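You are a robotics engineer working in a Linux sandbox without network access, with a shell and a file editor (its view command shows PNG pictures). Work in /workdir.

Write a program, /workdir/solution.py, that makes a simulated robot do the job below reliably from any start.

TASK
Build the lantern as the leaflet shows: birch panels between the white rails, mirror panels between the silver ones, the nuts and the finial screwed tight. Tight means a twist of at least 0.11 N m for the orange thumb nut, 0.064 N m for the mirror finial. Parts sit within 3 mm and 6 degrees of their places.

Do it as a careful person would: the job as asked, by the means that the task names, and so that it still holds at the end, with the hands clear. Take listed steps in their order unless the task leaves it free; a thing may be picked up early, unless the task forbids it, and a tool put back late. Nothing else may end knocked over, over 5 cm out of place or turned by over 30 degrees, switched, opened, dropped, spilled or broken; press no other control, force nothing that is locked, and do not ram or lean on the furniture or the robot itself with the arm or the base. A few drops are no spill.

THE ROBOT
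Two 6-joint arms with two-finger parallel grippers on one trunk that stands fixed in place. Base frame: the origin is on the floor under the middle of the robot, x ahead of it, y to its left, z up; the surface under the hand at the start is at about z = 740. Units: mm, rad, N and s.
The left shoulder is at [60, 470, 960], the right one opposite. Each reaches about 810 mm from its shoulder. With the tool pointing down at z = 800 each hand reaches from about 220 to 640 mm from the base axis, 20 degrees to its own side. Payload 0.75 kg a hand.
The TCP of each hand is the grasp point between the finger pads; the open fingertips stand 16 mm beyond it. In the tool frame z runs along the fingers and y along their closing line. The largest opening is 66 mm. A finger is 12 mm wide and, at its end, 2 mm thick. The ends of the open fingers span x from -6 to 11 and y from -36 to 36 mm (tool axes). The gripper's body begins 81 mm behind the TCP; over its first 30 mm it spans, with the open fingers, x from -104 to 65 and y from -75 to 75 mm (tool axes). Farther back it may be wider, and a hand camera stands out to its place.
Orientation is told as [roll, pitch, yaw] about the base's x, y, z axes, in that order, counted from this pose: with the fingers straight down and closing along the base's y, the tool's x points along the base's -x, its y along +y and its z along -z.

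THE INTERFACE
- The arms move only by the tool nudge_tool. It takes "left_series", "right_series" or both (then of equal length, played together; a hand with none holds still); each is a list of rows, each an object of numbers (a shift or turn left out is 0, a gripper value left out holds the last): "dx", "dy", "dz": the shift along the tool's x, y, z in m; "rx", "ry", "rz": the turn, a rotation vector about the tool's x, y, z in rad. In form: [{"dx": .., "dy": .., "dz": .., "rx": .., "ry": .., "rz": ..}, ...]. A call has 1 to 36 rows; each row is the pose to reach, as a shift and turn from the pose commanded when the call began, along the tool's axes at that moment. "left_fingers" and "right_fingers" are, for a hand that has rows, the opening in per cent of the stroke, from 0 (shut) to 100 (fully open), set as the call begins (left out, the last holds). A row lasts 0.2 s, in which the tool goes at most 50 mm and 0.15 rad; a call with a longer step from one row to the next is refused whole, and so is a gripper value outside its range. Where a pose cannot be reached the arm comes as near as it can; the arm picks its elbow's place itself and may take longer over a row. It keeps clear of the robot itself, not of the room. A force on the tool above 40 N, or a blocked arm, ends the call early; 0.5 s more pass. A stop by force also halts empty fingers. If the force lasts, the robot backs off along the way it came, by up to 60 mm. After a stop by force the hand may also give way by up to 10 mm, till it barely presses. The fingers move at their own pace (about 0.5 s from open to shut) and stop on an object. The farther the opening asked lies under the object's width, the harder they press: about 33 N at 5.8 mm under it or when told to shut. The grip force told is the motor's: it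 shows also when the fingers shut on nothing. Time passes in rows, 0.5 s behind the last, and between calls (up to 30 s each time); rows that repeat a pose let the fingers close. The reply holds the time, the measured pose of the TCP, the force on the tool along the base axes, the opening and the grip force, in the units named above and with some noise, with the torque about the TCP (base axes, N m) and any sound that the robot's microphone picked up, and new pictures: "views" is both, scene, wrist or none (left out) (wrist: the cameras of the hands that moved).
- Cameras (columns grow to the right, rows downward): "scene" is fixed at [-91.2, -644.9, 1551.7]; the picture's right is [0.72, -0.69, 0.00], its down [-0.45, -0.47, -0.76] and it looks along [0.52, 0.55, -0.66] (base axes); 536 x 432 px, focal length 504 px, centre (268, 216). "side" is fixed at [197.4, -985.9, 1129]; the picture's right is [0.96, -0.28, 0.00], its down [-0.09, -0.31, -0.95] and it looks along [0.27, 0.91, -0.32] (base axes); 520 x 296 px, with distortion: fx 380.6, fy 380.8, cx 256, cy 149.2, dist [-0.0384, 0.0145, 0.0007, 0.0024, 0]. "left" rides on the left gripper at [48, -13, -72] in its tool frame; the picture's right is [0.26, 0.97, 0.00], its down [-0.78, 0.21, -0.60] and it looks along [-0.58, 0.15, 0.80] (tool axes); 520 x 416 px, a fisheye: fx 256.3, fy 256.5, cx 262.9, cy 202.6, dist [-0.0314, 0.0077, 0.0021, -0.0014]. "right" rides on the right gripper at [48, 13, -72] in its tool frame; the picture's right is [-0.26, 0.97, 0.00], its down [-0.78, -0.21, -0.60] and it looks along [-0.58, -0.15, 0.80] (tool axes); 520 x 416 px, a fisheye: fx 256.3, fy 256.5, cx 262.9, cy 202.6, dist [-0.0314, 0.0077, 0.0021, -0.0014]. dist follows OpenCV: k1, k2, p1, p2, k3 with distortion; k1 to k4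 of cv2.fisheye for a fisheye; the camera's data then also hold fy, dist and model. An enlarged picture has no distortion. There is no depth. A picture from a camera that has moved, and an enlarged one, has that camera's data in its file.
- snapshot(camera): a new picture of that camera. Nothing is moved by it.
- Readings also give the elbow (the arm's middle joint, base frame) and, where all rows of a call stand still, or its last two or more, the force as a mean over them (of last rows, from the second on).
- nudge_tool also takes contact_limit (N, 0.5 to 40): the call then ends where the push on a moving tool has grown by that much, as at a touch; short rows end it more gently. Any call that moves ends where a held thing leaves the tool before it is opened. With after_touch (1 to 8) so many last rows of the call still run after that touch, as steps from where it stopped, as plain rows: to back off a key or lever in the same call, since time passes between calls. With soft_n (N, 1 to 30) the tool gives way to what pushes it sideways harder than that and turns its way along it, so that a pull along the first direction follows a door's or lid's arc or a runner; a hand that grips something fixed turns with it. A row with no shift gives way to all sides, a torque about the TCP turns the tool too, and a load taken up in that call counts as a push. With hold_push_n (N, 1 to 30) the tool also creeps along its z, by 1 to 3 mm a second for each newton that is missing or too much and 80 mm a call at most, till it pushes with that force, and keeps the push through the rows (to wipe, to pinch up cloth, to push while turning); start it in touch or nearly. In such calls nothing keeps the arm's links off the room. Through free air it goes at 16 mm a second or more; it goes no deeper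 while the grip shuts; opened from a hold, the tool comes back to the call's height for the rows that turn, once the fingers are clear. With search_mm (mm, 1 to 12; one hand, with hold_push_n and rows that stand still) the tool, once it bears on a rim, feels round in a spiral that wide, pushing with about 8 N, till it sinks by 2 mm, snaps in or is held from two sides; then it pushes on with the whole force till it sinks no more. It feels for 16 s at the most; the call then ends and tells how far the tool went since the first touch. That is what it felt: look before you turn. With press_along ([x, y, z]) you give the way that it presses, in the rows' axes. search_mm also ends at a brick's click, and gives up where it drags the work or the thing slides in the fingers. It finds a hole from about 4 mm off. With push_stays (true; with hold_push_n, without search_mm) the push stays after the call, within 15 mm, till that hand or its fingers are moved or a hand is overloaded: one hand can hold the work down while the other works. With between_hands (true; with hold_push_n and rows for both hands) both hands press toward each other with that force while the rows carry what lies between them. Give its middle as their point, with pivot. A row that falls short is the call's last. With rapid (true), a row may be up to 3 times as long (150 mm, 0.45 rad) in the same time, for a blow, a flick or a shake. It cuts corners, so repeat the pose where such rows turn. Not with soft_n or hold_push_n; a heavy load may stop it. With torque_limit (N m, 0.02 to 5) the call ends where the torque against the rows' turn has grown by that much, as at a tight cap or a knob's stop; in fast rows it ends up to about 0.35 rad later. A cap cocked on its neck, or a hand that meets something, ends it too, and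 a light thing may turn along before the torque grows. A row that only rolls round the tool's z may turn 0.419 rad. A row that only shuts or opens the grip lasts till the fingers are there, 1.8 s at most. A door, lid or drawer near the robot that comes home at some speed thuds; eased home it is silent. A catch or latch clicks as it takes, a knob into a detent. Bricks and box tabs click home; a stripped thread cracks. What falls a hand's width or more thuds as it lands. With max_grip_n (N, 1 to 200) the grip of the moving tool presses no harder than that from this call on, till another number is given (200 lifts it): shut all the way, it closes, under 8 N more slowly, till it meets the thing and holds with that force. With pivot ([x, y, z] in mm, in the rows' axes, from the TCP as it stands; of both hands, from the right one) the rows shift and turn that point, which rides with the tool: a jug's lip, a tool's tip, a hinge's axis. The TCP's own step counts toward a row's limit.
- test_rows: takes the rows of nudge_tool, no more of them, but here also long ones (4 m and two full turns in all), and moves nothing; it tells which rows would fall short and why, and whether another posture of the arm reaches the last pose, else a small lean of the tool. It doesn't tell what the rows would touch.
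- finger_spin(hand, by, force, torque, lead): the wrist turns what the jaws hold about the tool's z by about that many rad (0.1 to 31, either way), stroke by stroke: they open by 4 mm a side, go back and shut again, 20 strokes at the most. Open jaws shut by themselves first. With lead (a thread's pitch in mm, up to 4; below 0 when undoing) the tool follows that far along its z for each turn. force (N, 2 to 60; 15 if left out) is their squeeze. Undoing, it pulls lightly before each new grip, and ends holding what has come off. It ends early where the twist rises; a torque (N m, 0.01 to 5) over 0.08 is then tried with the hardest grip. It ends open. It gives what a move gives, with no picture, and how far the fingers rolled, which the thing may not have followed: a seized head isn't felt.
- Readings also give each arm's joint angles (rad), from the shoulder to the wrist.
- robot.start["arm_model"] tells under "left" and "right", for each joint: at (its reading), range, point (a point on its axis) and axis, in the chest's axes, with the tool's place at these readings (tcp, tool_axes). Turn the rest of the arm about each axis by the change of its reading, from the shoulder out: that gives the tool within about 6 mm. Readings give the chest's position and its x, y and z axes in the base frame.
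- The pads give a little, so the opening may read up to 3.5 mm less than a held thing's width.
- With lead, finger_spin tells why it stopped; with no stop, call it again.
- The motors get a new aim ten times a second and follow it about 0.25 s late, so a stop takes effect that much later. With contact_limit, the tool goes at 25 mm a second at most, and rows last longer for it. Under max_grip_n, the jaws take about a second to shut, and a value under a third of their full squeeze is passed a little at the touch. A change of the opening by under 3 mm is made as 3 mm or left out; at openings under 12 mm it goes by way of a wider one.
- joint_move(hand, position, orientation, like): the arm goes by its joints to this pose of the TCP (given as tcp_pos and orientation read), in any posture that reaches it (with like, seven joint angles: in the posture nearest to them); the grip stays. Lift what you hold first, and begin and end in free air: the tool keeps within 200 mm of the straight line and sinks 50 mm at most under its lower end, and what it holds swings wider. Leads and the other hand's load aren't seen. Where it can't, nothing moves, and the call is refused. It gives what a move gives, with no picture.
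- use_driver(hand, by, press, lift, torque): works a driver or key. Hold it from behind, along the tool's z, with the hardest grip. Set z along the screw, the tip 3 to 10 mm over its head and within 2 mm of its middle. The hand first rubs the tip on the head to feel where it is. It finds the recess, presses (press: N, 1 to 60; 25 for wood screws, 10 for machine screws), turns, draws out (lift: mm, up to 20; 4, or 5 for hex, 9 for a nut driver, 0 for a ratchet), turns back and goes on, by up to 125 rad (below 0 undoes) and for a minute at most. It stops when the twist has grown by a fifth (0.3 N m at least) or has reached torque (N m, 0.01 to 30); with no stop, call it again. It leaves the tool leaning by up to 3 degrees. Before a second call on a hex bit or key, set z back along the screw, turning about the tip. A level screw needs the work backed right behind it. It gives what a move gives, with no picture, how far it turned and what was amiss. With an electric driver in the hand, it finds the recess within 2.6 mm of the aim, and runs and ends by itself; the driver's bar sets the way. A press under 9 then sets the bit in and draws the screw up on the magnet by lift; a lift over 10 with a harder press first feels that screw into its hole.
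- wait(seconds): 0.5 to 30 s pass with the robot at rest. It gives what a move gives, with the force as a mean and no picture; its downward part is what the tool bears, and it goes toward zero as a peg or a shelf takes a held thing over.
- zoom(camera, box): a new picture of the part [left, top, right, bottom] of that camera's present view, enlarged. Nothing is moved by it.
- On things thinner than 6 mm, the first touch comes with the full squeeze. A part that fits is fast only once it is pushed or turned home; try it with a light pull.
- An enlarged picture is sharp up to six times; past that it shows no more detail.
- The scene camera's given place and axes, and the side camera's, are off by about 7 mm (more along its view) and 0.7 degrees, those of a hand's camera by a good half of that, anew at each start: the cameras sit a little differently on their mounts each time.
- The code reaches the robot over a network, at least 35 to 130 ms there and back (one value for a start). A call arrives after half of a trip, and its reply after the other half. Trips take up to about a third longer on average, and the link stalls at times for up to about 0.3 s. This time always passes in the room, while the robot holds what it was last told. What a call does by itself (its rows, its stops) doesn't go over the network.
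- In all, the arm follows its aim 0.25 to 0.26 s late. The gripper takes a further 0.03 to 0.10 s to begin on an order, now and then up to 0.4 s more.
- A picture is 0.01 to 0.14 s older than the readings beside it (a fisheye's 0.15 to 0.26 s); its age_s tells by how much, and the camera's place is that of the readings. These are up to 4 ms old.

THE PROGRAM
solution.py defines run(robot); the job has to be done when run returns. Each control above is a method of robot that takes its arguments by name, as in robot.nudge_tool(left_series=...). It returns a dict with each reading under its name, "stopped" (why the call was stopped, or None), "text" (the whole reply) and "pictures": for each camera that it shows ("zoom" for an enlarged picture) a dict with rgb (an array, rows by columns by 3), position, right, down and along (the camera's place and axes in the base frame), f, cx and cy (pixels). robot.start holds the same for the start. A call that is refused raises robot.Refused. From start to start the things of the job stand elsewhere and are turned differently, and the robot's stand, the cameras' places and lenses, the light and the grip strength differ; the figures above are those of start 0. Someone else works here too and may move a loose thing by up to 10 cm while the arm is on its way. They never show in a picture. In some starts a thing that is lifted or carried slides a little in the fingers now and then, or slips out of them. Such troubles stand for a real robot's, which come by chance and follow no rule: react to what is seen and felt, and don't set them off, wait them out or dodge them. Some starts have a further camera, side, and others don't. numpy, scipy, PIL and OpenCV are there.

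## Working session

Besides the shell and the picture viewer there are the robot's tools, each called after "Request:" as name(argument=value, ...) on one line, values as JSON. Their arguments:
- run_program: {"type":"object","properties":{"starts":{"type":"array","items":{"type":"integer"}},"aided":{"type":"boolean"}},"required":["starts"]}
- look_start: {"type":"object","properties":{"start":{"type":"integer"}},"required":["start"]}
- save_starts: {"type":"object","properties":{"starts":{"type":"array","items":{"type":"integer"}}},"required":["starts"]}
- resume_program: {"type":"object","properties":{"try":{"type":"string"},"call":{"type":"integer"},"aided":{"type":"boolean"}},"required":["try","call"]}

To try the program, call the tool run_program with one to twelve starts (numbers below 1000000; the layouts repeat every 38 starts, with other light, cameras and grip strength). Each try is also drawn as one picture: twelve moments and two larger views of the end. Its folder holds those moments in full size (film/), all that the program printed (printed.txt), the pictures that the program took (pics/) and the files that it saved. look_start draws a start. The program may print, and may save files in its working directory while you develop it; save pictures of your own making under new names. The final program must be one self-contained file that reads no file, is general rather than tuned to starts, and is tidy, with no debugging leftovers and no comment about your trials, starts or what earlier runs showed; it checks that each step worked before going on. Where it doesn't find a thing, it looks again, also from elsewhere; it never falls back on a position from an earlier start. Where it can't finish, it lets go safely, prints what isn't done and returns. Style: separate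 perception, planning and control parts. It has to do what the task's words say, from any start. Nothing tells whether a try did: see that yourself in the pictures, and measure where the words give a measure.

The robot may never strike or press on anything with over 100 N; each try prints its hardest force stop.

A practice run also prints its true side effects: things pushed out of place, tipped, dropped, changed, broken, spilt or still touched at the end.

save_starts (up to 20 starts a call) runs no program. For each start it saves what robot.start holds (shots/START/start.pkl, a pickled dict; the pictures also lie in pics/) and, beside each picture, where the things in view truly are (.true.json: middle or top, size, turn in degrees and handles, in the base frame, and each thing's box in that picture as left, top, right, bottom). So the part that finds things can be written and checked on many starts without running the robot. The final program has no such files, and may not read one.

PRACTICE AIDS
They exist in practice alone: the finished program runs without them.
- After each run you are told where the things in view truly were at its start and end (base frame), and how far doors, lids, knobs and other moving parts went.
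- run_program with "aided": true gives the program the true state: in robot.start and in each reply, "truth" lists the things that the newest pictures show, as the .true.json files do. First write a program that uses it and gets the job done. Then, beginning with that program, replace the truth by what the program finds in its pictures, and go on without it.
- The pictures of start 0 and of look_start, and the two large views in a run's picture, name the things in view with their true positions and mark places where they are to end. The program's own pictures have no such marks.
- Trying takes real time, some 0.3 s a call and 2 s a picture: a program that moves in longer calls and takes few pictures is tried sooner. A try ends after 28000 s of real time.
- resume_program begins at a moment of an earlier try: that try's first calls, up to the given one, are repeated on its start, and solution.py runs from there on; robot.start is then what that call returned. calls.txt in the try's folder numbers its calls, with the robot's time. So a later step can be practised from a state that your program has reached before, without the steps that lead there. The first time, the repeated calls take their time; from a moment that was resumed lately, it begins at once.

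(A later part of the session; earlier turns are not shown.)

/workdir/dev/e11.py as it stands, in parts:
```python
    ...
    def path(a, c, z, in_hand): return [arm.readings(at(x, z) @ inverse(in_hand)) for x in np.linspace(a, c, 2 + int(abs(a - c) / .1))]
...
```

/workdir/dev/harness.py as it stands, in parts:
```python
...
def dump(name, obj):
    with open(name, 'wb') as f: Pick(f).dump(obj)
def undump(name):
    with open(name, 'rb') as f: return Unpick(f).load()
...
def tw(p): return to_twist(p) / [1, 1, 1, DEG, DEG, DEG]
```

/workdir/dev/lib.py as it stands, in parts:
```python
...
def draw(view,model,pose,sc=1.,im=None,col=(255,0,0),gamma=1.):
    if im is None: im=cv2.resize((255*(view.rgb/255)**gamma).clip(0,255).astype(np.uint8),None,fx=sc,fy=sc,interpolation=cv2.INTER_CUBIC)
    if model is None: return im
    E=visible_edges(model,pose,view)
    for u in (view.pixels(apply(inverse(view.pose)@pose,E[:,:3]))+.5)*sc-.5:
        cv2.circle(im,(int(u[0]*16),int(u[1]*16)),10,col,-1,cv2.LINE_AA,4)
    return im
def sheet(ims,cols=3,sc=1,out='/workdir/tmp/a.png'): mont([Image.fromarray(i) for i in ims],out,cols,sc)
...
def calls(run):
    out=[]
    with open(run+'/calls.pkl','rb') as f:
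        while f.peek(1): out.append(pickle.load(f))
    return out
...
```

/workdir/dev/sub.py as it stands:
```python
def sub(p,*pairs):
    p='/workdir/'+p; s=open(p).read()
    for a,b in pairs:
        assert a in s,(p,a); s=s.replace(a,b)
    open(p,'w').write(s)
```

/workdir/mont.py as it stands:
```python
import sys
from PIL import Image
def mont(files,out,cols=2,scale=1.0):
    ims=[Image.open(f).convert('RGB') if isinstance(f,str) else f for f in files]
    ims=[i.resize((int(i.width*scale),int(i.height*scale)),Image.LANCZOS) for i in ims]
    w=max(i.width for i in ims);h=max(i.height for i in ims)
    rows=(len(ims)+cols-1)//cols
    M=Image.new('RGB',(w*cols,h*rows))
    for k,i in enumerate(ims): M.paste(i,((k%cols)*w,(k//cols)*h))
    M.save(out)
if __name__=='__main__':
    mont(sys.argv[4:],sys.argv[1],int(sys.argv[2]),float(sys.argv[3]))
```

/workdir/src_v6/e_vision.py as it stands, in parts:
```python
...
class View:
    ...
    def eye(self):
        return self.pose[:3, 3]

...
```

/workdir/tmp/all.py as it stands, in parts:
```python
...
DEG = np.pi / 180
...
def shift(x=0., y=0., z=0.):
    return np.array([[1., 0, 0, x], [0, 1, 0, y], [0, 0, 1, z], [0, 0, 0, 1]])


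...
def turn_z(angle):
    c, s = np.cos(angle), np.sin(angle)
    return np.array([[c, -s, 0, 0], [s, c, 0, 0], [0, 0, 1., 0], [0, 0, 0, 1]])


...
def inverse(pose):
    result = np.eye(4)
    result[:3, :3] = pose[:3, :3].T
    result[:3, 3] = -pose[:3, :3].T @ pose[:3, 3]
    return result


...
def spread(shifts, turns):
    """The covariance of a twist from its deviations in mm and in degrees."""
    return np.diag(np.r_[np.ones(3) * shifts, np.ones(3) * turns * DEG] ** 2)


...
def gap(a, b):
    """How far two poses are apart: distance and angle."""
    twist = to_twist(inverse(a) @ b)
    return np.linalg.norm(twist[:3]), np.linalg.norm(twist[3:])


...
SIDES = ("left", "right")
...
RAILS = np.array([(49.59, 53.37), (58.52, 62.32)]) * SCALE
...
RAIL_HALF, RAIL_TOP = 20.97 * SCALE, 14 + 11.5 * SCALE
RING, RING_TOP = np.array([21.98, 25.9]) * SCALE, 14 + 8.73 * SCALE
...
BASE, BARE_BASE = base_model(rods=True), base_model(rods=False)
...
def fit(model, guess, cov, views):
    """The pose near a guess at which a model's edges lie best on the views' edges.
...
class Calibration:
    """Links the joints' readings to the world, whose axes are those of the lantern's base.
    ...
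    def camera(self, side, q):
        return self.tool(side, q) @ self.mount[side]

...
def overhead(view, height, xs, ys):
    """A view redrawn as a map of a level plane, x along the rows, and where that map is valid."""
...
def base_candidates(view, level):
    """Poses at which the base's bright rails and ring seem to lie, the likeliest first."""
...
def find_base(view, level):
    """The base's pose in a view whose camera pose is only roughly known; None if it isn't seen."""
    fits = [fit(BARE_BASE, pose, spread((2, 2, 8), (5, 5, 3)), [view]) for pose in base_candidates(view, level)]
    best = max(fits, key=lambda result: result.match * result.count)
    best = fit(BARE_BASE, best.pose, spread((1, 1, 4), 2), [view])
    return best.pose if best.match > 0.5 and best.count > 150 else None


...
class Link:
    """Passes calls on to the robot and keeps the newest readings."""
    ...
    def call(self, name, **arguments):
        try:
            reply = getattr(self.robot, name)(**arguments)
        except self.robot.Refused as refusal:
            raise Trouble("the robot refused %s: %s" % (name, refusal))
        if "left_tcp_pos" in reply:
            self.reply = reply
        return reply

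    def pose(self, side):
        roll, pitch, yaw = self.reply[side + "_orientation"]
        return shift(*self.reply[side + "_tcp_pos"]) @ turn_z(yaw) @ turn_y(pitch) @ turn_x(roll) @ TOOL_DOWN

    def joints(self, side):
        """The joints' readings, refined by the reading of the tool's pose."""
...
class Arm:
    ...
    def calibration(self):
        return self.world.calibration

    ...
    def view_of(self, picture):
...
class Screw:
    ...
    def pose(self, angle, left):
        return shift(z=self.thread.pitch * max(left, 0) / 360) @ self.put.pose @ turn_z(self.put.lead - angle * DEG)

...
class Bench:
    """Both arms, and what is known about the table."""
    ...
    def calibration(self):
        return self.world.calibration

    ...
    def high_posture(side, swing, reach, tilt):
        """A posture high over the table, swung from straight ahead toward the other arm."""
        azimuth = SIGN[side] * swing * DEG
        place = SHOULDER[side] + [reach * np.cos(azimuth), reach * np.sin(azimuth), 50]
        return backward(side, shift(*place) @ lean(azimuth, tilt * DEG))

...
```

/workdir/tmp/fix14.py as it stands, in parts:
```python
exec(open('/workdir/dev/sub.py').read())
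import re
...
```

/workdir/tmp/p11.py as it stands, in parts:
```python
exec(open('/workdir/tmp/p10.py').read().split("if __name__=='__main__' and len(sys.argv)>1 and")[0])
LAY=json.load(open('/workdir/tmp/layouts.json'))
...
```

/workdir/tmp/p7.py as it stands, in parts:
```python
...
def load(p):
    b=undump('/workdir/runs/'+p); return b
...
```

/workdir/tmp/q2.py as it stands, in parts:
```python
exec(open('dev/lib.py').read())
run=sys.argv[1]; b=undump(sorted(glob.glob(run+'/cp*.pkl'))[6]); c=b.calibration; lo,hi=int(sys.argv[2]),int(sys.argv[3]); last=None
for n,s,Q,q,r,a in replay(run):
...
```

```bash
cd /workdir; ls runs/026_start170/pics | head -30; sed -n 18,45p runs/026_start170/calls.txt | tr '\n' ';'; sed -n 1,76p src/g_finding.py; cat src/f_calibration.py
```

```text
000_left.json
000_left.png
000_right.json
000_right.png
000_scene.json
000_scene.png
000_side.json
000_side.png
005_right.json
005_right.png
007_right.json
007_right.png
010_right.json
010_right.png
012_right.json
012_right.png
016_right.json
016_right.png
018_right.json
018_right.png
021_right.json
021_right.png
023_right.json
023_right.png
027_left.json
027_left.png
030_left.json
030_left.png
032_left.json
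032_left.png
18 32.6 s nudge_tool;19 32.7 s snapshot;20 35.2 s nudge_tool;21 37.8 s nudge_tool;22 37.9 s snapshot;23 40.4 s nudge_tool;24 40.5 s snapshot;25 43.1 s nudge_tool;26 43.2 s snapshot;27 46.2 s nudge_tool;28 46.3 s snapshot;29 49.7 s nudge_tool;30 49.8 s snapshot;31 55.2 s nudge_tool;32 57.0 s nudge_tool;33 57.1 s snapshot;34 59.6 s nudge_tool;35 59.6 s snapshot;36 64.5 s nudge_tool;37 65.3 s joint_move;38 65.3 s snapshot;39 69.9 s nudge_tool;40 69.9 s snapshot;41 70.8 s nudge_tool;42 71.5 s nudge_tool;43 72.3 s nudge_tool;44 74.3 s nudge_tool;45 76.0 s joint_move;

# ======================================================================
# Perception: finding things
# ======================================================================

TABLE_LEVEL = -10.
LEVELS = np.array([TABLE_LEVEL, 0., FRAME_TOP])
PROBES = 40
DIRECTIONS = np.float32([*corners(24, 1., 0.)[:12], *corners(12, 0.92, 0.39), *corners(8, 0.66, 0.75), (0, 0, 1)])


def upright(pose):
    return pose[2, 2] > 0.999


def toppled(pose):
    return pose[2, 2] < 0.7


def rests_flat(kind, pose):
    """Whether a part stands or lies flat on one of the LEVELS."""
    return np.abs(pose[2, :3]).max() > 0.999 and np.abs(LEVELS - apply(pose, kind.skin)[:, 2].min()).min() < 2.5


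def may_overhang(kind):
    """Whether a part is so wide that it may lie aslant over the mat's edge."""
    return kind.radius > 40


def overhead(view, height, xs, ys):
    """A view redrawn as a map of a level plane, x along the rows, and where that map is valid."""
    size = len(ys), len(xs)
    xs, ys = (cv2.resize(axis[None], (len(axis) // 4, 1))[0] for axis in (xs, ys))
    points = np.stack(np.broadcast_arrays(xs[:, None], ys[None, :], float(height)), -1)
    pixels = view.pixels(apply(inverse(view.pose), points))
    seen = view.sees(points.reshape(-1, 3)).reshape(points.shape[:2])
    return view.sample(cv2.resize(pixels, size)), cv2.resize(cv2.erode(seen.astype(np.uint8), None), size) > 0


def base_candidates(view, level):
    """Poses at which the base's bright rails and ring seem to lie, the likeliest first."""
    step = 1.5
    grid = np.arange(-300, 300, step)
    xs, ys = grid + view.eye[0], grid + view.eye[1]
    colours, valid = overhead(view, level + RAIL_TOP, xs, ys)
    ridges = cv2.morphologyEx(colours.min(2), cv2.MORPH_TOPHAT, np.ones((7, 7), np.uint8)) * valid
    ridges = cv2.GaussianBlur(np.sqrt(ridges), (0, 0), 1.)
    mean, square = (cv2.blur(image, (97, 97))[48:-48, 48:-48] for image in (ridges, ridges ** 2))
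    contrast = np.sqrt(np.maximum(square - mean ** 2, 0) + 1)
    x, y = np.mgrid[-48:49, -48:49] * step
    found = []
    for scale, yaw in itertools.product((0.88, 0.94, 1., 1.06, 1.12), np.arange(-30, 30, 6) * DEG):
        radius, angle = np.hypot(x, y) / scale, (np.arctan2(y, x) - yaw + 30 * DEG) % (60 * DEG) - 30 * DEG
        out, along = radius * np.cos(angle), np.abs(radius * np.sin(angle))
        shape = (radius > RING[0]) & (radius < RING[1])
        for near, far in RAILS:
            shape |= (out > near) & (out < far) & (along < RAIL_HALF)
        shape = cv2.GaussianBlur(shape.astype(np.float32), (0, 0), 1.)
        scores = cv2.matchTemplate(ridges, shape / shape.std(), cv2.TM_CCOEFF) / contrast
        row, column = np.unravel_index(scores.argmax(), scores.shape)
        middle = np.array([xs[row + 48], ys[column + 48], level + RAIL_TOP])
        found.append((scores.max(), shift(*view.eye + (middle - view.eye) / scale - [0, 0, RAIL_TOP]) @ turn_z(yaw)))
    return [pose for _, pose in sorted(found, key=lambda entry: -entry[0])[:4]]


def find_base(view, level):
    """The base's pose in a view whose camera pose is only roughly known; None if it isn't seen."""
    fits = [fit(BARE_BASE, pose, spread((2, 2, 8), (5, 5, 3)), [view]) for pose in base_candidates(view, level)]
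    best = max(fits, key=lambda result: result.match * result.count)
    best = fit(BARE_BASE, best.pose, spread((1, 1, 4), 2), [view])
    return best.pose if best.match > 0.5 and best.count > 150 else None


def long_rods_swapped(views):
    """Whether the long rods stand where the model has the short ones."""


# ======================================================================
# Perception: where the hands and their cameras truly are
# ======================================================================

class Calibration:
    """Links the joints' readings to the world, whose axes are those of the lantern's base.

    For each arm it holds the readings' offsets, how far the links sag under their weight and
    how the camera sits; and it holds where the base stands. All follow by least squares from
    pictures of the base and of the fingers.
    """

    SAG = np.array([0., -0.8e-3, 0., 0., 0., 0.])
    ARM_DOUBT = np.r_[[0.06] * 6, 1e-5, 1e-3, 1.5e-3, 4e-3, 4e-3, 1e-5, [5.] * 3, [0.5 * DEG] * 3]
    BASE_DOUBT = np.array([60., 60., 4., 10 * DEG])
    BASE_SLIP = np.array([0.7, 0.7, 0., 0.3 * DEG])
    JOINT_NOISE = 0.8e-3

    def __init__(self, base):
        arm = np.r_[np.zeros(6), self.SAG, np.zeros(6)]
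        self.start = np.r_[arm, arm, base[:3, 3], heading(base[:2, 0])]
        self.prior = np.diag(np.r_[self.ARM_DOUBT, self.ARM_DOUBT, self.BASE_DOUBT] ** -2.)
        self.base_sights, self.finger_sights = [], []
        self._adopt(self.start.copy(), np.linalg.inv(self.prior))

    def _adopt(self, values, cov):
        self.values, self.cov = values, cov
        self.root = inverse(shift(*values[36:39]) @ turn_z(values[39]))
        self.mount = {side: camera_mount(side) @ from_twist(values[self._slots(side)][12:]) for side in SIDES}

    @staticmethod
    def _slots(side):
        return slice(0, 18) if side == "left" else slice(18, 36)

    def _error(self, side, q):
        values = self.values[self._slots(side)]
        return values[:6] + values[6:12] * weight_torques(side, q)

    def tool(self, side, q):
        return self.root @ forward(side, q + self._error(side, q))

    def camera(self, side, q):
        return self.tool(side, q) @ self.mount[side]

    def shoulder(self, side):
        return apply(self.root, SHOULDER[side])

    def readings(self, side, tool):
        """The joints' readings with which the tool truly is at a pose; None if there are none."""
        true = backward(side, inverse(self.root) @ tool)
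        if true is None:
            return None
        return true - self._error(side, true - self.values[self._slots(side)][:6])

    def _linearised(self, side, q):
        """The camera's pose, how its twist follows the values, and the noise of that twist."""
        camera = self.camera(side, q)
        joints = adjoint(inverse(self.mount[side])) @ jacobian(side, q + self._error(side, q))
        slopes = np.zeros((6, len(self.values)))
        slopes[:, self._slots(side)] = np.c_[joints, joints * weight_torques(side, q), np.eye(6)]
        to_camera = adjoint(inverse(camera))
        slopes[:, 36:39] = -to_camera[:, :3] @ self.root[:3, :3]
        slopes[:, 39] = -to_camera[:, 5]
        return camera, slopes, joints @ joints.T * self.JOINT_NOISE ** 2 + spread(0.15, 0.03)

    def camera_cov(self, side, q):
        _, slopes, noise = self._linearised(side, q)
        return slopes @ self.cov @ slopes.T + noise

    def saw_base(self, side, q, camera, information):
        """Takes in a camera's pose in the world, with the information of its twist."""
        self.base_sights.append((side, q, camera, information))
        self.solve()

    def saw_fingers(self, side, mount, information):
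        self.finger_sights.append((side, mount, information))
        self.solve()

    def allow_slip(self):
        """Sums up what was seen so far, and allows that the base has since slipped in its nest."""
        self.cov[36:, 36:] += np.diag(self.BASE_SLIP ** 2)
        self.start, self.prior = self.values.copy(), np.linalg.inv(self.cov)
        self.base_sights, self.finger_sights = [], []

    def solve(self):
        for _ in range(6):
            hessian, gradient = self.prior.copy(), self.prior @ (self.start - self.values)
            terms = []
            for side, q, seen, information in self.base_sights:
                camera, slopes, noise = self._linearised(side, q)
                terms.append((to_twist(inverse(camera) @ seen), slopes, information, noise))
            for side, seen, information in self.finger_sights:
                slopes = np.zeros((6, len(self.values)))
                slopes[:, self._slots(side)][:, 12:] = np.eye(6)
                terms.append((to_twist(inverse(self.mount[side]) @ seen), slopes, information, spread(0.1, 0.1)))
            for miss, slopes, information, noise in terms:
                weight = np.linalg.solve(np.eye(6) + information @ noise, information)
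                unexplained = np.linalg.solve(np.eye(6) + weight @ slopes @ self.cov @ slopes.T, weight)
                weight = weight / (1 + miss @ unexplained @ miss / 30)
                hessian += slopes.T @ weight @ slopes
                gradient += slopes.T @ weight @ miss
            step = np.linalg.solve(hessian, gradient)
            self._adopt(self.values + step, np.linalg.inv(hessian))
            if step @ hessian @ step < 4:
                break
```

```bash
cd /workdir; cat > tmp/sb.py <<'E'
exec(open('/workdir/dev/lib.py').read())
import json
def note(*a): pass
def pic(path):
    d=json.load(open(path[:-4]+'.json')); d['rgb']=np.array(Image.open(path).convert('RGB')); return d
run='runs/026_start170'; C={n:(name,a,r) for n,name,a,r in calls(run)}
P=sorted(glob.glob(run+'/pics/*_left.png')); print([p.split('/')[-1] for p in P[:14]])
b=undump(run+'/cp0044.pkl'); cal=Calibration(inverse(b.calibration.root))
print(list(json.load(open(P[1][:-4]+'.json')).keys()))
ims=[]
for p,n in ((P[1],21),(P[2],23)):
    L=Link.__new__(Link); L.reply=C[n][2]; q=L.joints('left'); arm=b.arms['left']; arm.link.reply=L.reply; b.world.calibration=cal
    v=arm.view_of(pic(p)); v.cov=np.zeros((6,6))
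    cands=base_candidates(v,0.); fits=[fit(BARE_BASE,c,spread((2,2,8),(5,5,3)),[v]) for c in cands]
    for c,f in zip(cands,fits): print(p[-12:],tw(c),round(f.match,2),f.count,tw(f.pose))
    base=find_base(v,0.); print('->',None if base is None else tw(base))
    ims.append(draw(v,BARE_BASE,base if base is not None else fits[0].pose,1.5))
sheet(ims,2)
E
OMP_NUM_THREADS=1 python3 tmp/sb.py
```

```text
['000_left.png', '027_left.png', '030_left.png', '032_left.png', '035_left.png', '037_left.png', '041_left.png', '043_left.png', '047_left.png', '050_left.png', '082_left.png', '084_left.png', '087_left.png', '089_left.png']
['position', 'right', 'down', 'along', 'f', 'cx', 'cy', 'fy', 'dist', 'model', 'age_s']
027_left.png [-32.49 -15.46 -39.5    0.     0.   -30.  ] 0.23 388 [-32.12 -15.59 -39.24   3.28   0.98 -32.03]
027_left.png [-34.19 -17.17 -39.5    0.     0.   -24.  ] 0.23 389 [-33.84 -17.66 -39.65   1.85   1.1  -25.69]
027_left.png [-30.78 -15.46 -39.5    0.     0.    24.  ] 0.22 388 [-29.25 -16.   -37.86   1.09  -6.14  22.35]
027_left.png [-35.9  -18.87 -39.5    0.     0.   -18.  ] 0.21 389 [-37.07 -19.01 -37.11   3.29  -0.69 -19.7 ]
-> None
030_left.png [-13.98 -36.78 -18.91   0.     0.     0.  ] 0.77 261 [-11.94 -31.86  -3.82  -1.77   2.42  -0.86]
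030_left.png [-13.98 -36.78 -18.91   0.     0.     6.  ] 0.76 262 [-11.67 -31.75  -3.65  -1.98   1.94   0.31]
030_left.png [-13.98 -36.78 -18.91   0.     0.    -6.  ] 0.75 263 [-12.04 -31.91  -3.99  -1.71   2.45  -1.23]
030_left.png [-26.86 -51.61 -40.41   0.     0.     0.  ] 0.65 255 [-29.17 -50.81 -31.04  -4.83   5.42  -0.88]
-> [-11.26 -30.64  -2.56  -1.39   2.17  -0.79]
```

View /workdir/tmp/a.png

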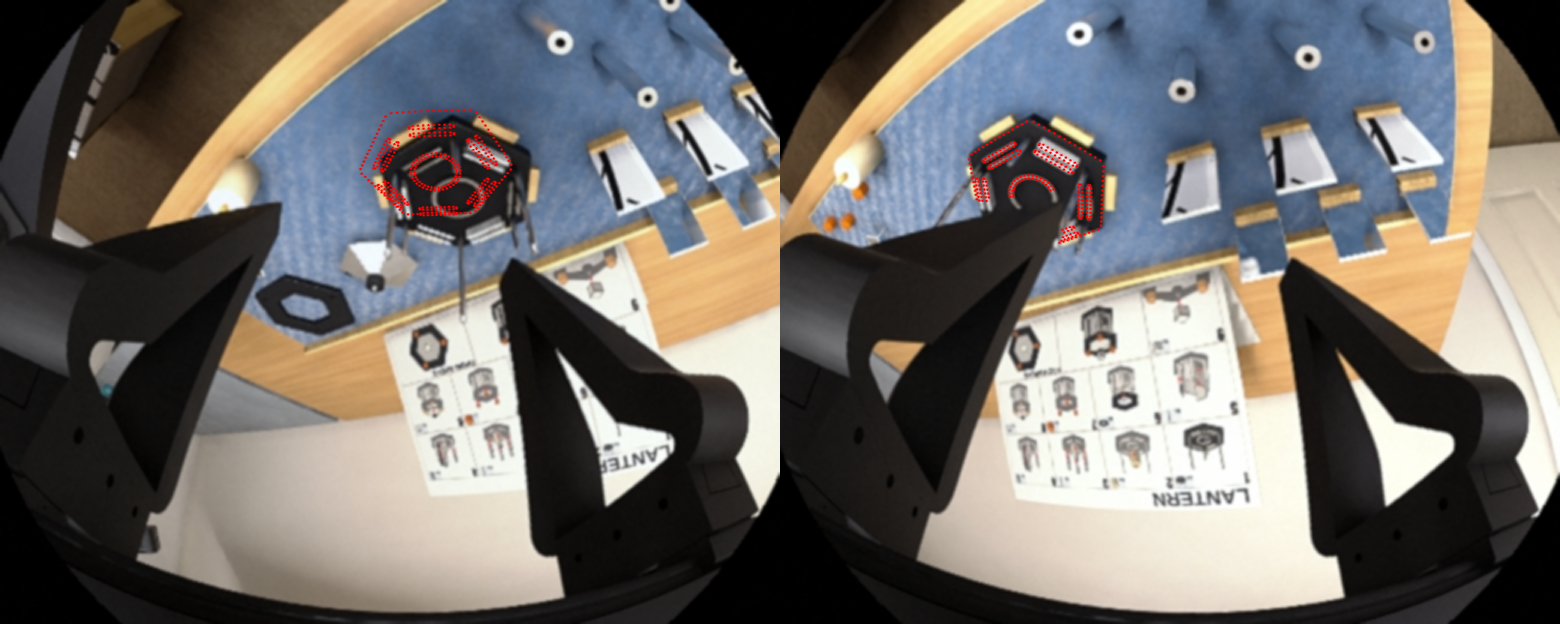

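```bash
cd /workdir; cat > tmp/sb2.py <<'E'
exec(open('/workdir/dev/lib.py').read())
import json
def note(*a): pass
def pic(path):
    d=json.load(open(path[:-4]+'.json')); d['rgb']=np.array(Image.open(path).convert('RGB')); return d
def first_calls(run,N=45):
    out=[]
    with open(run+'/calls.pkl','rb') as f:
        while f.peek(1) and len(out)<N: out.append(pickle.load(f))
    return out
data=[]
for run in sorted(glob.glob('runs/02[0-6]_*')):
    try:
        cps=sorted(glob.glob(run+'/cp*.pkl')); b=undump([c for c in cps if int(c[-8:-4])>55][0])
    except Exception as e: print(run,'skip',repr(e)[:50]); continue
    C=first_calls(run); true=b.calibration
    pics={s:sorted(glob.glob(run+'/pics/*_%s.png'%s))[1:] for s in SIDES}; k={s:0 for s in SIDES}; last=None
    for n,name,a,r in C:
        if 'left_tcp_pos' in r: last=r
        if name=='snapshot':
            s=a['camera']; p=pics[s][k[s]]; k[s]+=1
            L=Link.__new__(Link); L.reply=last; q=L.joints(s)
            if not any(np.abs(q-Bench.high_posture(s,*h)).max()<0.05 for h in ((52, 520, 20), (35, 500, 15), (70, 540, 25), (50, 400, 10), (52, 600, 35))): continue
            b.world.calibration=Calibration(inverse(true.root)); arm=b.arms[s]; arm.link.reply=last
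            v=arm.view_of(pic(p)); v.cov=np.zeros((6,6))
            data.append((run[5:],n,s,v,true.camera(s,q)))
dump('tmp/spots.pkl',data); print(len(data))
E
OMP_NUM_THREADS=1 timeout 400 python3 tmp/sb2.py; cat > tmp/sb3.py <<'E'
exec(open('/workdir/dev/lib.py').read())
def note(*a): pass
D=undump('tmp/spots.pkl'); part=int(sys.argv[1]); t0=time.time()
for run,n,s,v,cam in D[part::2]:
    fits=[fit(BARE_BASE,c,spread((2,2,8),(5,5,3)),[v]) for c in base_candidates(v,0.)]
    best=max(fits,key=lambda r:r.match*r.count); best=fit(BARE_BASE,best.pose,spread((1,1,4),2),[v])
    c=inverse(best.pose)@v.pose; g=min((gap(turn_z(k*60*DEG)@c,cam) for k in range(6)),key=lambda g:g[1])
    good=sum(f.match>.6 for f in fits)
    print('%s %d %s m%.2f n%d err %.0f %.1f good%d %s'%(run,n,s[0],best.match,best.count,g[0],g[1]/DEG,good,'<<<' if g[0]>12 else ''))
print('time',time.time()-t0)
E
(OMP_NUM_THREADS=1 python3 tmp/sb3.py 0 > tmp/o0.txt & OMP_NUM_THREADS=1 python3 tmp/sb3.py 1 > tmp/o1.txt; wait); sort tmp/o0.txt tmp/o1.txt | paste - - | cut -c1-140
```

```text
99
020_start115 22 l m0.66 n388 err 3 0.3 good4 	020_start115 4 r m0.96 n386 err 3 0.4 good4 
020_start119 22 l m0.87 n389 err 3 0.5 good4 	020_start119 4 r m0.84 n381 err 5 0.7 good4 
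020_start122 22 l m0.88 n388 err 3 0.5 good4 	020_start122 4 r m0.95 n394 err 2 0.3 good4 
020_start128 22 l m0.90 n389 err 2 0.4 good4 	020_start128 4 r m0.80 n396 err 4 0.6 good4 
020_start129 22 l m0.83 n396 err 5 0.7 good4 	020_start129 4 r m0.86 n389 err 2 0.3 good4 
020_start132 22 l m0.24 n388 err 151 22.5 good0 <<<	020_start132 24 l m0.15 n396 err 159 29.9 good0 <<<
020_start132 26 l m0.20 n389 err 154 1.4 good0 <<<	020_start132 28 l m0.19 n393 err 497 23.7 good0 <<<
020_start132 30 l m0.83 n376 err 3 0.5 good4 	020_start132 4 r m0.87 n389 err 7 0.9 good4 
020_start383 26 l m0.96 n263 err 5 0.9 good4 	020_start383 4 r m0.29 n380 err 132 5.9 good0 <<<
020_start383 6 r m0.15 n393 err 313 26.7 good0 <<<	020_start383 8 r m0.27 n396 err 111 3.0 good0 <<<
020_start769 22 l m0.96 n304 err 4 0.6 good4 	020_start769 4 r m0.89 n396 err 6 0.9 good4 
021_start1147 22 l m0.95 n372 err 2 0.3 good4 	021_start1147 4 r m0.26 n389 err 97 21.7 good0 <<<
021_start1150 22 l m0.75 n396 err 4 0.5 good4 	021_start1150 4 r m0.89 n396 err 2 0.2 good4 
021_start117 26 l m0.73 n263 err 10 1.6 good4 	021_start117 4 r m0.34 n380 err 134 6.7 good0 <<<
021_start117 6 r m0.27 n330 err 85 5.6 good0 <<<	021_start117 8 r m0.32 n388 err 117 2.4 good0 <<<
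021_start129 22 l m0.81 n396 err 6 1.0 good4 	021_start129 4 r m0.85 n389 err 2 0.4 good4 
021_start132 22 l m0.24 n388 err 134 21.8 good0 <<<	021_start132 24 l m0.12 n312 err 168 6.0 good0 <<<
021_start132 26 l m0.21 n388 err 161 8.2 good0 <<<	021_start132 28 l m0.20 n393 err 492 23.4 good0 <<<
021_start132 30 l m0.83 n376 err 2 0.5 good4 	021_start132 4 r m0.87 n389 err 5 1.0 good4 
021_start152 22 l m0.90 n396 err 2 0.4 good4 	021_start152 4 r m0.96 n396 err 2 0.3 good4 
021_start156 22 l m0.90 n383 err 1 0.2 good4 	021_start156 4 r m0.88 n384 err 8 1.1 good4 
021_start168 22 l m0.80 n396 err 4 0.6 good4 	021_start168 4 r m0.90 n396 err 3 0.5 good4 
021_start169 22 l m0.89 n396 err 3 0.5 good4 	021_start169 4 r m0.89 n396 err 4 0.6 good4 
021_start171 22 l m0.88 n396 err 4 0.6 good4 	021_start171 4 r m0.89 n389 err 2 0.2 good3 
021_start392 22 l m0.89 n396 err 4 0.6 good4 	021_start392 4 r m0.78 n394 err 4 0.7 good4 
021_start52 22 l m0.85 n389 err 2 0.4 good4 	021_start52 4 r m0.92 n396 err 3 0.3 good4 
023_start20 22 l m0.86 n396 err 2 0.3 good4 	023_start20 4 r m0.85 n388 err 6 1.0 good4 
023_start207 22 l m0.89 n396 err 4 0.7 good4 	023_start207 4 r m0.89 n396 err 4 0.7 good4 
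023_start208 22 l m0.25 n388 err 146 27.7 good0 <<<	023_start208 24 l m0.78 n269 err 3 0.4 good4 
023_start208 4 r m0.86 n389 err 4 0.6 good4 	023_start21 22 l m0.89 n396 err 7 1.0 good4 
023_start21 4 r m0.87 n389 err 4 0.6 good4 	023_start22 22 l m0.86 n396 err 3 0.5 good4 
023_start22 4 r m0.76 n389 err 2 0.2 good4 	023_start23 22 l m0.82 n396 err 1 0.2 good4 
023_start23 4 r m0.88 n389 err 2 0.4 good4 	023_start233 22 l m0.93 n389 err 3 0.5 good4 
023_start233 4 r m0.29 n396 err 55 6.7 good0 <<<	023_start24 22 l m0.79 n396 err 2 0.3 good4 
023_start24 4 r m0.86 n389 err 2 0.3 good4 	023_start25 22 l m0.85 n394 err 5 0.9 good4 
023_start25 4 r m0.33 n389 err 138 6.2 good0 <<<	023_start26 22 l m0.92 n277 err 5 0.8 good4 
023_start26 4 r m0.84 n389 err 5 0.7 good4 	023_start27 22 l m0.87 n396 err 8 1.3 good4 
023_start27 4 r m0.87 n389 err 1 0.2 good4 	023_start392 22 l m0.90 n396 err 3 0.5 good4 
023_start392 4 r m0.78 n395 err 3 0.5 good4 	024_start208 22 l m0.25 n388 err 160 24.3 good0 <<<
024_start208 24 l m0.79 n267 err 3 0.4 good4 	024_start208 4 r m0.89 n389 err 4 0.6 good4 
024_start56 22 l m0.23 n388 err 149 28.8 good0 <<<	024_start56 24 l m0.81 n257 err 13 1.8 good4 <<<
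024_start56 4 r m0.91 n389 err 4 0.5 good4 	025_start170 22 l m0.28 n396 err 96 15.5 good0 <<<
025_start170 24 l m0.79 n263 err 9 1.2 good3 	025_start170 4 r m0.87 n389 err 4 0.6 good4 
025_start195 22 l m0.90 n389 err 3 0.5 good4 	025_start195 4 r m0.60 n389 err 58 8.0 good0 <<<
025_start208 22 l m0.21 n388 err 148 27.9 good0 <<<	025_start208 24 l m0.79 n268 err 2 0.4 good4 
025_start208 4 r m0.86 n389 err 4 0.6 good4 	026_start170 22 l m0.22 n388 err 160 23.7 good0 <<<
026_start170 24 l m0.21 n389 err 62 2.9 good0 <<<	026_start170 4 r m0.88 n389 err 1 1.0 good4 
026_start195 22 l m0.88 n389 err 3 0.5 good4 	026_start195 4 r m0.77 n380 err 14 1.6 good1 <<<
026_start208 22 l m0.24 n388 err 145 28.3 good0 <<<	026_start208 24 l m0.81 n267 err 2 0.3 good4 
026_start208 4 r m0.89 n389 err 4 0.7 good4 	time 18.87057900428772
time 19.454407930374146	
```

```bash
cd /workdir; grep -n "^def fit(" -B2 -A50 src/e_vision.py; cat > tmp/sb4.py <<'E'
exec(open('/workdir/dev/lib.py').read())
def note(*a): pass
D=undump('tmp/spots.pkl')
def cands(view, level, blur=1., dark=0., hat=7, power=.5):
    step = 1.5
    grid = np.arange(-300, 300, step)
    xs, ys = grid + view.eye[0], grid + view.eye[1]
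    colours, valid = overhead(view, level + RAIL_TOP, xs, ys)
    ridges = cv2.morphologyEx(colours.min(2), cv2.MORPH_TOPHAT, np.ones((hat, hat), np.uint8)) * valid
    ridges = cv2.GaussianBlur(ridges**power, (0, 0), blur)
    mean, square = (cv2.blur(image, (97, 97))[48:-48, 48:-48] for image in (ridges, ridges ** 2))
    contrast = np.sqrt(np.maximum(square - mean ** 2, 0) + 1)
    x, y = np.mgrid[-48:49, -48:49] * step
    found = []
    for scale, yaw in itertools.product((0.88, 0.94, 1., 1.06, 1.12), np.arange(-30, 30, 6) * DEG):
        radius, angle = np.hypot(x, y) / scale, (np.arctan2(y, x) - yaw + 30 * DEG) % (60 * DEG) - 30 * DEG
        out, along = radius * np.cos(angle), np.abs(radius * np.sin(angle))
        shape = (radius > RING[0]) & (radius < RING[1])
        for near, far in RAILS:
            shape |= (out > near) & (out < far) & (along < RAIL_HALF)
        shape = cv2.GaussianBlur(shape.astype(np.float32), (0, 0), blur)
        scores = cv2.matchTemplate(ridges, shape / shape.std(), cv2.TM_CCOEFF) / contrast
        row, column = np.unravel_index(scores.argmax(), scores.shape)
        middle = np.array([xs[row + 48], ys[column + 48], level + RAIL_TOP])
        found.append((scores.max(), shift(*view.eye + (middle - view.eye) / scale - [0, 0, RAIL_TOP]) @ turn_z(yaw),scale,yaw))
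    return sorted(found, key=lambda entry: -entry[0]),ridges
if __name__=='__main__':
    ims=[]
    for run,n,s,v,cam in D:
        if (run,n) in (('026_start170',22),('026_start170',24),('023_start233',4),('023_start25',4),('021_start117',4),('021_start132',26)):
            F,r=cands(v,0.); true=v.pose@inverse(cam); print(run,n,tw(true),[(round(f[0]),f[2],round(f[3]/DEG),np.round(f[1][:2,3]).tolist()) for f in F[:3]])
            ims.append(np.repeat((r*20).clip(0,255).astype(np.uint8)[...,None],3,2))
    sheet(ims,3)
E
OMP_NUM_THREADS=1 python3 tmp/sb4.py
```

```text
153-
154-
155:def fit(model, guess, cov, views):
156-    """The pose near a guess at which a model's edges lie best on the views' edges.
157-
158-    Each view's camera may be off by its own covariance.
159-    """
160-    prior = np.linalg.inv(cov)
161-    shown = [(view, visible_edges(model, guess, view)) for view in views]
162-    shown = [(view, edges) for view, edges in shown if len(edges) >= 6]
163-    if not shown:
164-        return Fit(guess, cov, np.zeros((6, 6)), 0., 0., 0)
165-    doubts = [carry(inverse(guess) @ view.pose, view.cov) + spread(1e-3, 1e-4) for view, _ in shown]
166-    traces = [Trace(view, guess, edges, cov + doubt, 4.) for (view, edges), doubt in zip(shown, doubts)]
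167-    pose = guess @ from_twist(best_twist(traces, cov))
168-    widest = max(trace.reach for trace in traces)
169-    own = [np.zeros(6) for _ in shown]
170-    for round_, reach in enumerate((np.clip(widest / 5, 3.5, 8), 3.5, 2.5, 2.)):
171-        if round_ in (0, 2):
172-            sights = [visible_edges(model, pose, view) for view, _ in shown]
173-        found = []
174-        for index, (view, _) in enumerate(shown):
175-            if len(sights[index]):
176-                trace = Trace(view, pose @ from_twist(own[index]), sights[index], np.zeros((6, 6)), reach)
177-                offset, weight = trace.nearest()
178-                found.append((index, trace, offset + trace.jacobian @ own[index], weight))
179-        step, away = np.zeros(6), to_twist(inverse(guess) @ pose)
180-        for tolerance in (reach / 2, reach / 3, reach / 4):
181-            information, pull, couplings = np.zeros((6, 6)), np.zeros(6), []
182-            for index, trace, offset, weight in found:
183-                noise = max(tolerance, 0.5, 0.12 * trace.scale)
184-                rest = offset - trace.jacobian @ (step + own[index])
185-                weighted = trace.jacobian.T * (0.3 * weight / noise ** 2 / (1 + (rest / noise) ** 2 / 2) ** 2)
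186-                hessian, gradient = weighted @ trace.jacobian, weighted @ offset
187-                gain = np.linalg.inv(hessian + np.linalg.inv(doubts[index]))
188-                information += hessian - hessian @ gain @ hessian
189-                pull += gradient - hessian @ gain @ gradient
190-                couplings.append((index, gain @ gradient, gain @ hessian))
191-            step = np.linalg.solve(information + prior, pull - prior @ away)
192-            for index, alone, shared in couplings:
193-                own[index] = alone - shared @ step
194-        pose = pose @ from_twist(step)
195-    met = [(weight > 0.25) & (np.abs(offset - trace.jacobian @ (step + own[index])) < max(0.9, 0.25 * trace.scale))
196-           for index, trace, offset, weight in found]
197-    if not met:
198-        return Fit(guess, cov, np.zeros((6, 6)), 0., 0., 0)
199-    worst = np.mean([worst_share(trace.normal, hits) for (_, trace, _, _), hits in zip(found, met)])
200-    met, information = np.concatenate(met), (information + information.T) / 2
201-    return Fit(pose, np.linalg.inv(information + prior), information, met.mean(), worst, len(met))
202-
203-
204-def better(first, second):
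205-    """The first of two fits, unless the second is clearly better."""
021_start117 4 [ 7.02 16.81 16.57  1.77 -1.66  2.16] [(1859, 0.88, -30, [-9.0, -22.0]), (1854, 0.88, -24, [-9.0, -22.0]), (1830, 0.88, 24, [-9.0, 67.0])]
021_start132 26 [-3.72 -0.68 -2.37  0.31  1.18  1.23] [(2198, 1.12, 0, [-73.0, 125.0]), (2036, 1.12, 6, [-73.0, 125.0]), (1921, 1.12, -6, [-72.0, 126.0])]
023_start233 4 [10.5  25.37  5.86  5.38 -2.31 -2.1 ] [(2080, 0.88, -30, [26.0, 47.0]), (1952, 1.0, -6, [-27.0, 23.0]), (1951, 0.88, 24, [28.0, 47.0])]
023_start25 4 [ 5.95 12.13  3.15  2.61 -0.69 -1.54] [(1986, 0.94, -6, [-22.0, 114.0]), (1908, 0.94, 0, [-26.0, 112.0]), (1757, 0.88, 0, [-9.0, 113.0])]
026_start170 22 [-3.86 -1.67 -1.18 -0.01  0.99  1.13] [(2288, 0.88, -30, [-25.0, 4.0]), (2209, 0.88, -24, [-26.0, 2.0]), (2089, 0.88, -18, [-28.0, 0.0])]
026_start170 24 [-2.38 -6.37  1.28 -0.28  0.83  1.18] [(2124, 0.94, 0, [67.0, 114.0]), (2085, 1.0, 0, [321.0, 181.0]), (1932, 0.94, -6, [67.0, 114.0])]
```

View /workdir/tmp/a.png

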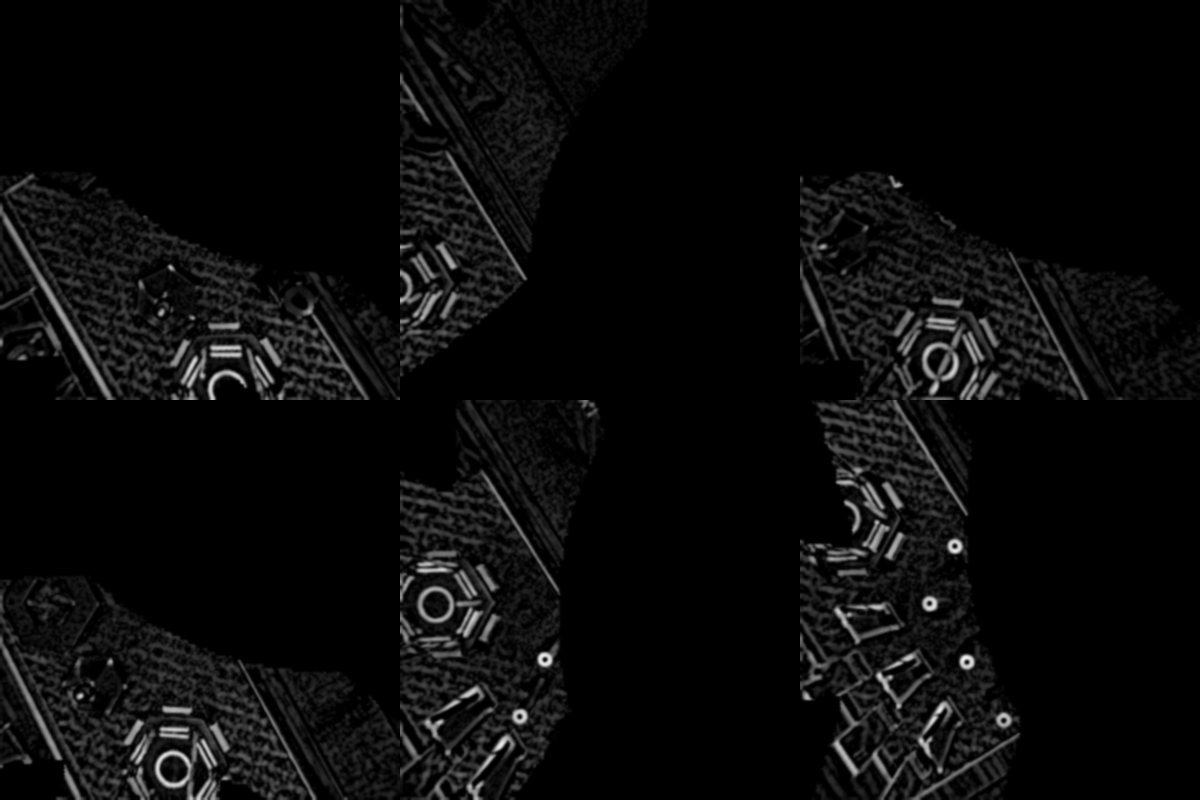

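```bash
cd /workdir; python3 - <<'E'
exec(open('/workdir/dev/sub.py').read())
sub('src/g_finding.py',('grid = np.arange(-300, 300, step)','grid = np.arange(-450, 450, step)'),
 ('return best.pose if best.match > 0.5 and best.count > 150 else None','return best.pose if best.match > 0.62 and best.count > 220 else None'))
E
(OMP_NUM_THREADS=1 python3 tmp/sb3.py 0 > tmp/o0.txt & OMP_NUM_THREADS=1 python3 tmp/sb3.py 1 > tmp/o1.txt; wait); sort tmp/o0.txt tmp/o1.txt | awk '$4<"m0.80" || $7>7 || /<<</ || /time/' | paste - - | cut -c1-140
```

```text
020_start115 22 l m0.66 n388 err 3 0.3 good4 	020_start132 24 l m0.77 n246 err 2 0.3 good3 
020_start132 26 l m0.75 n381 err 9 1.0 good4 	020_start132 28 l m0.72 n381 err 2 0.2 good4 
020_start383 4 r m0.74 n307 err 9 1.5 good2 	020_start383 6 r m0.73 n380 err 10 1.4 good4 
020_start383 8 r m0.72 n380 err 10 1.4 good4 	021_start1150 22 l m0.75 n396 err 4 0.5 good4 
021_start117 26 l m0.73 n263 err 10 1.6 good4 	021_start132 24 l m0.76 n251 err 2 0.3 good3 
021_start132 28 l m0.75 n381 err 3 0.1 good4 	021_start392 4 r m0.78 n394 err 4 0.7 good4 
023_start208 24 l m0.78 n269 err 3 0.4 good4 	023_start22 4 r m0.76 n389 err 2 0.2 good4 
023_start233 4 r m0.72 n381 err 6 0.9 good3 	023_start24 22 l m0.79 n396 err 2 0.3 good4 
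023_start27 22 l m0.87 n396 err 8 1.3 good4 	023_start392 4 r m0.78 n395 err 3 0.5 good4 
024_start208 24 l m0.79 n267 err 3 0.4 good4 	025_start208 24 l m0.79 n268 err 2 0.4 good4 
026_start170 22 l m0.87 n380 err 8 1.3 good4 	time 29.808915376663208
time 34.14266753196716	
```

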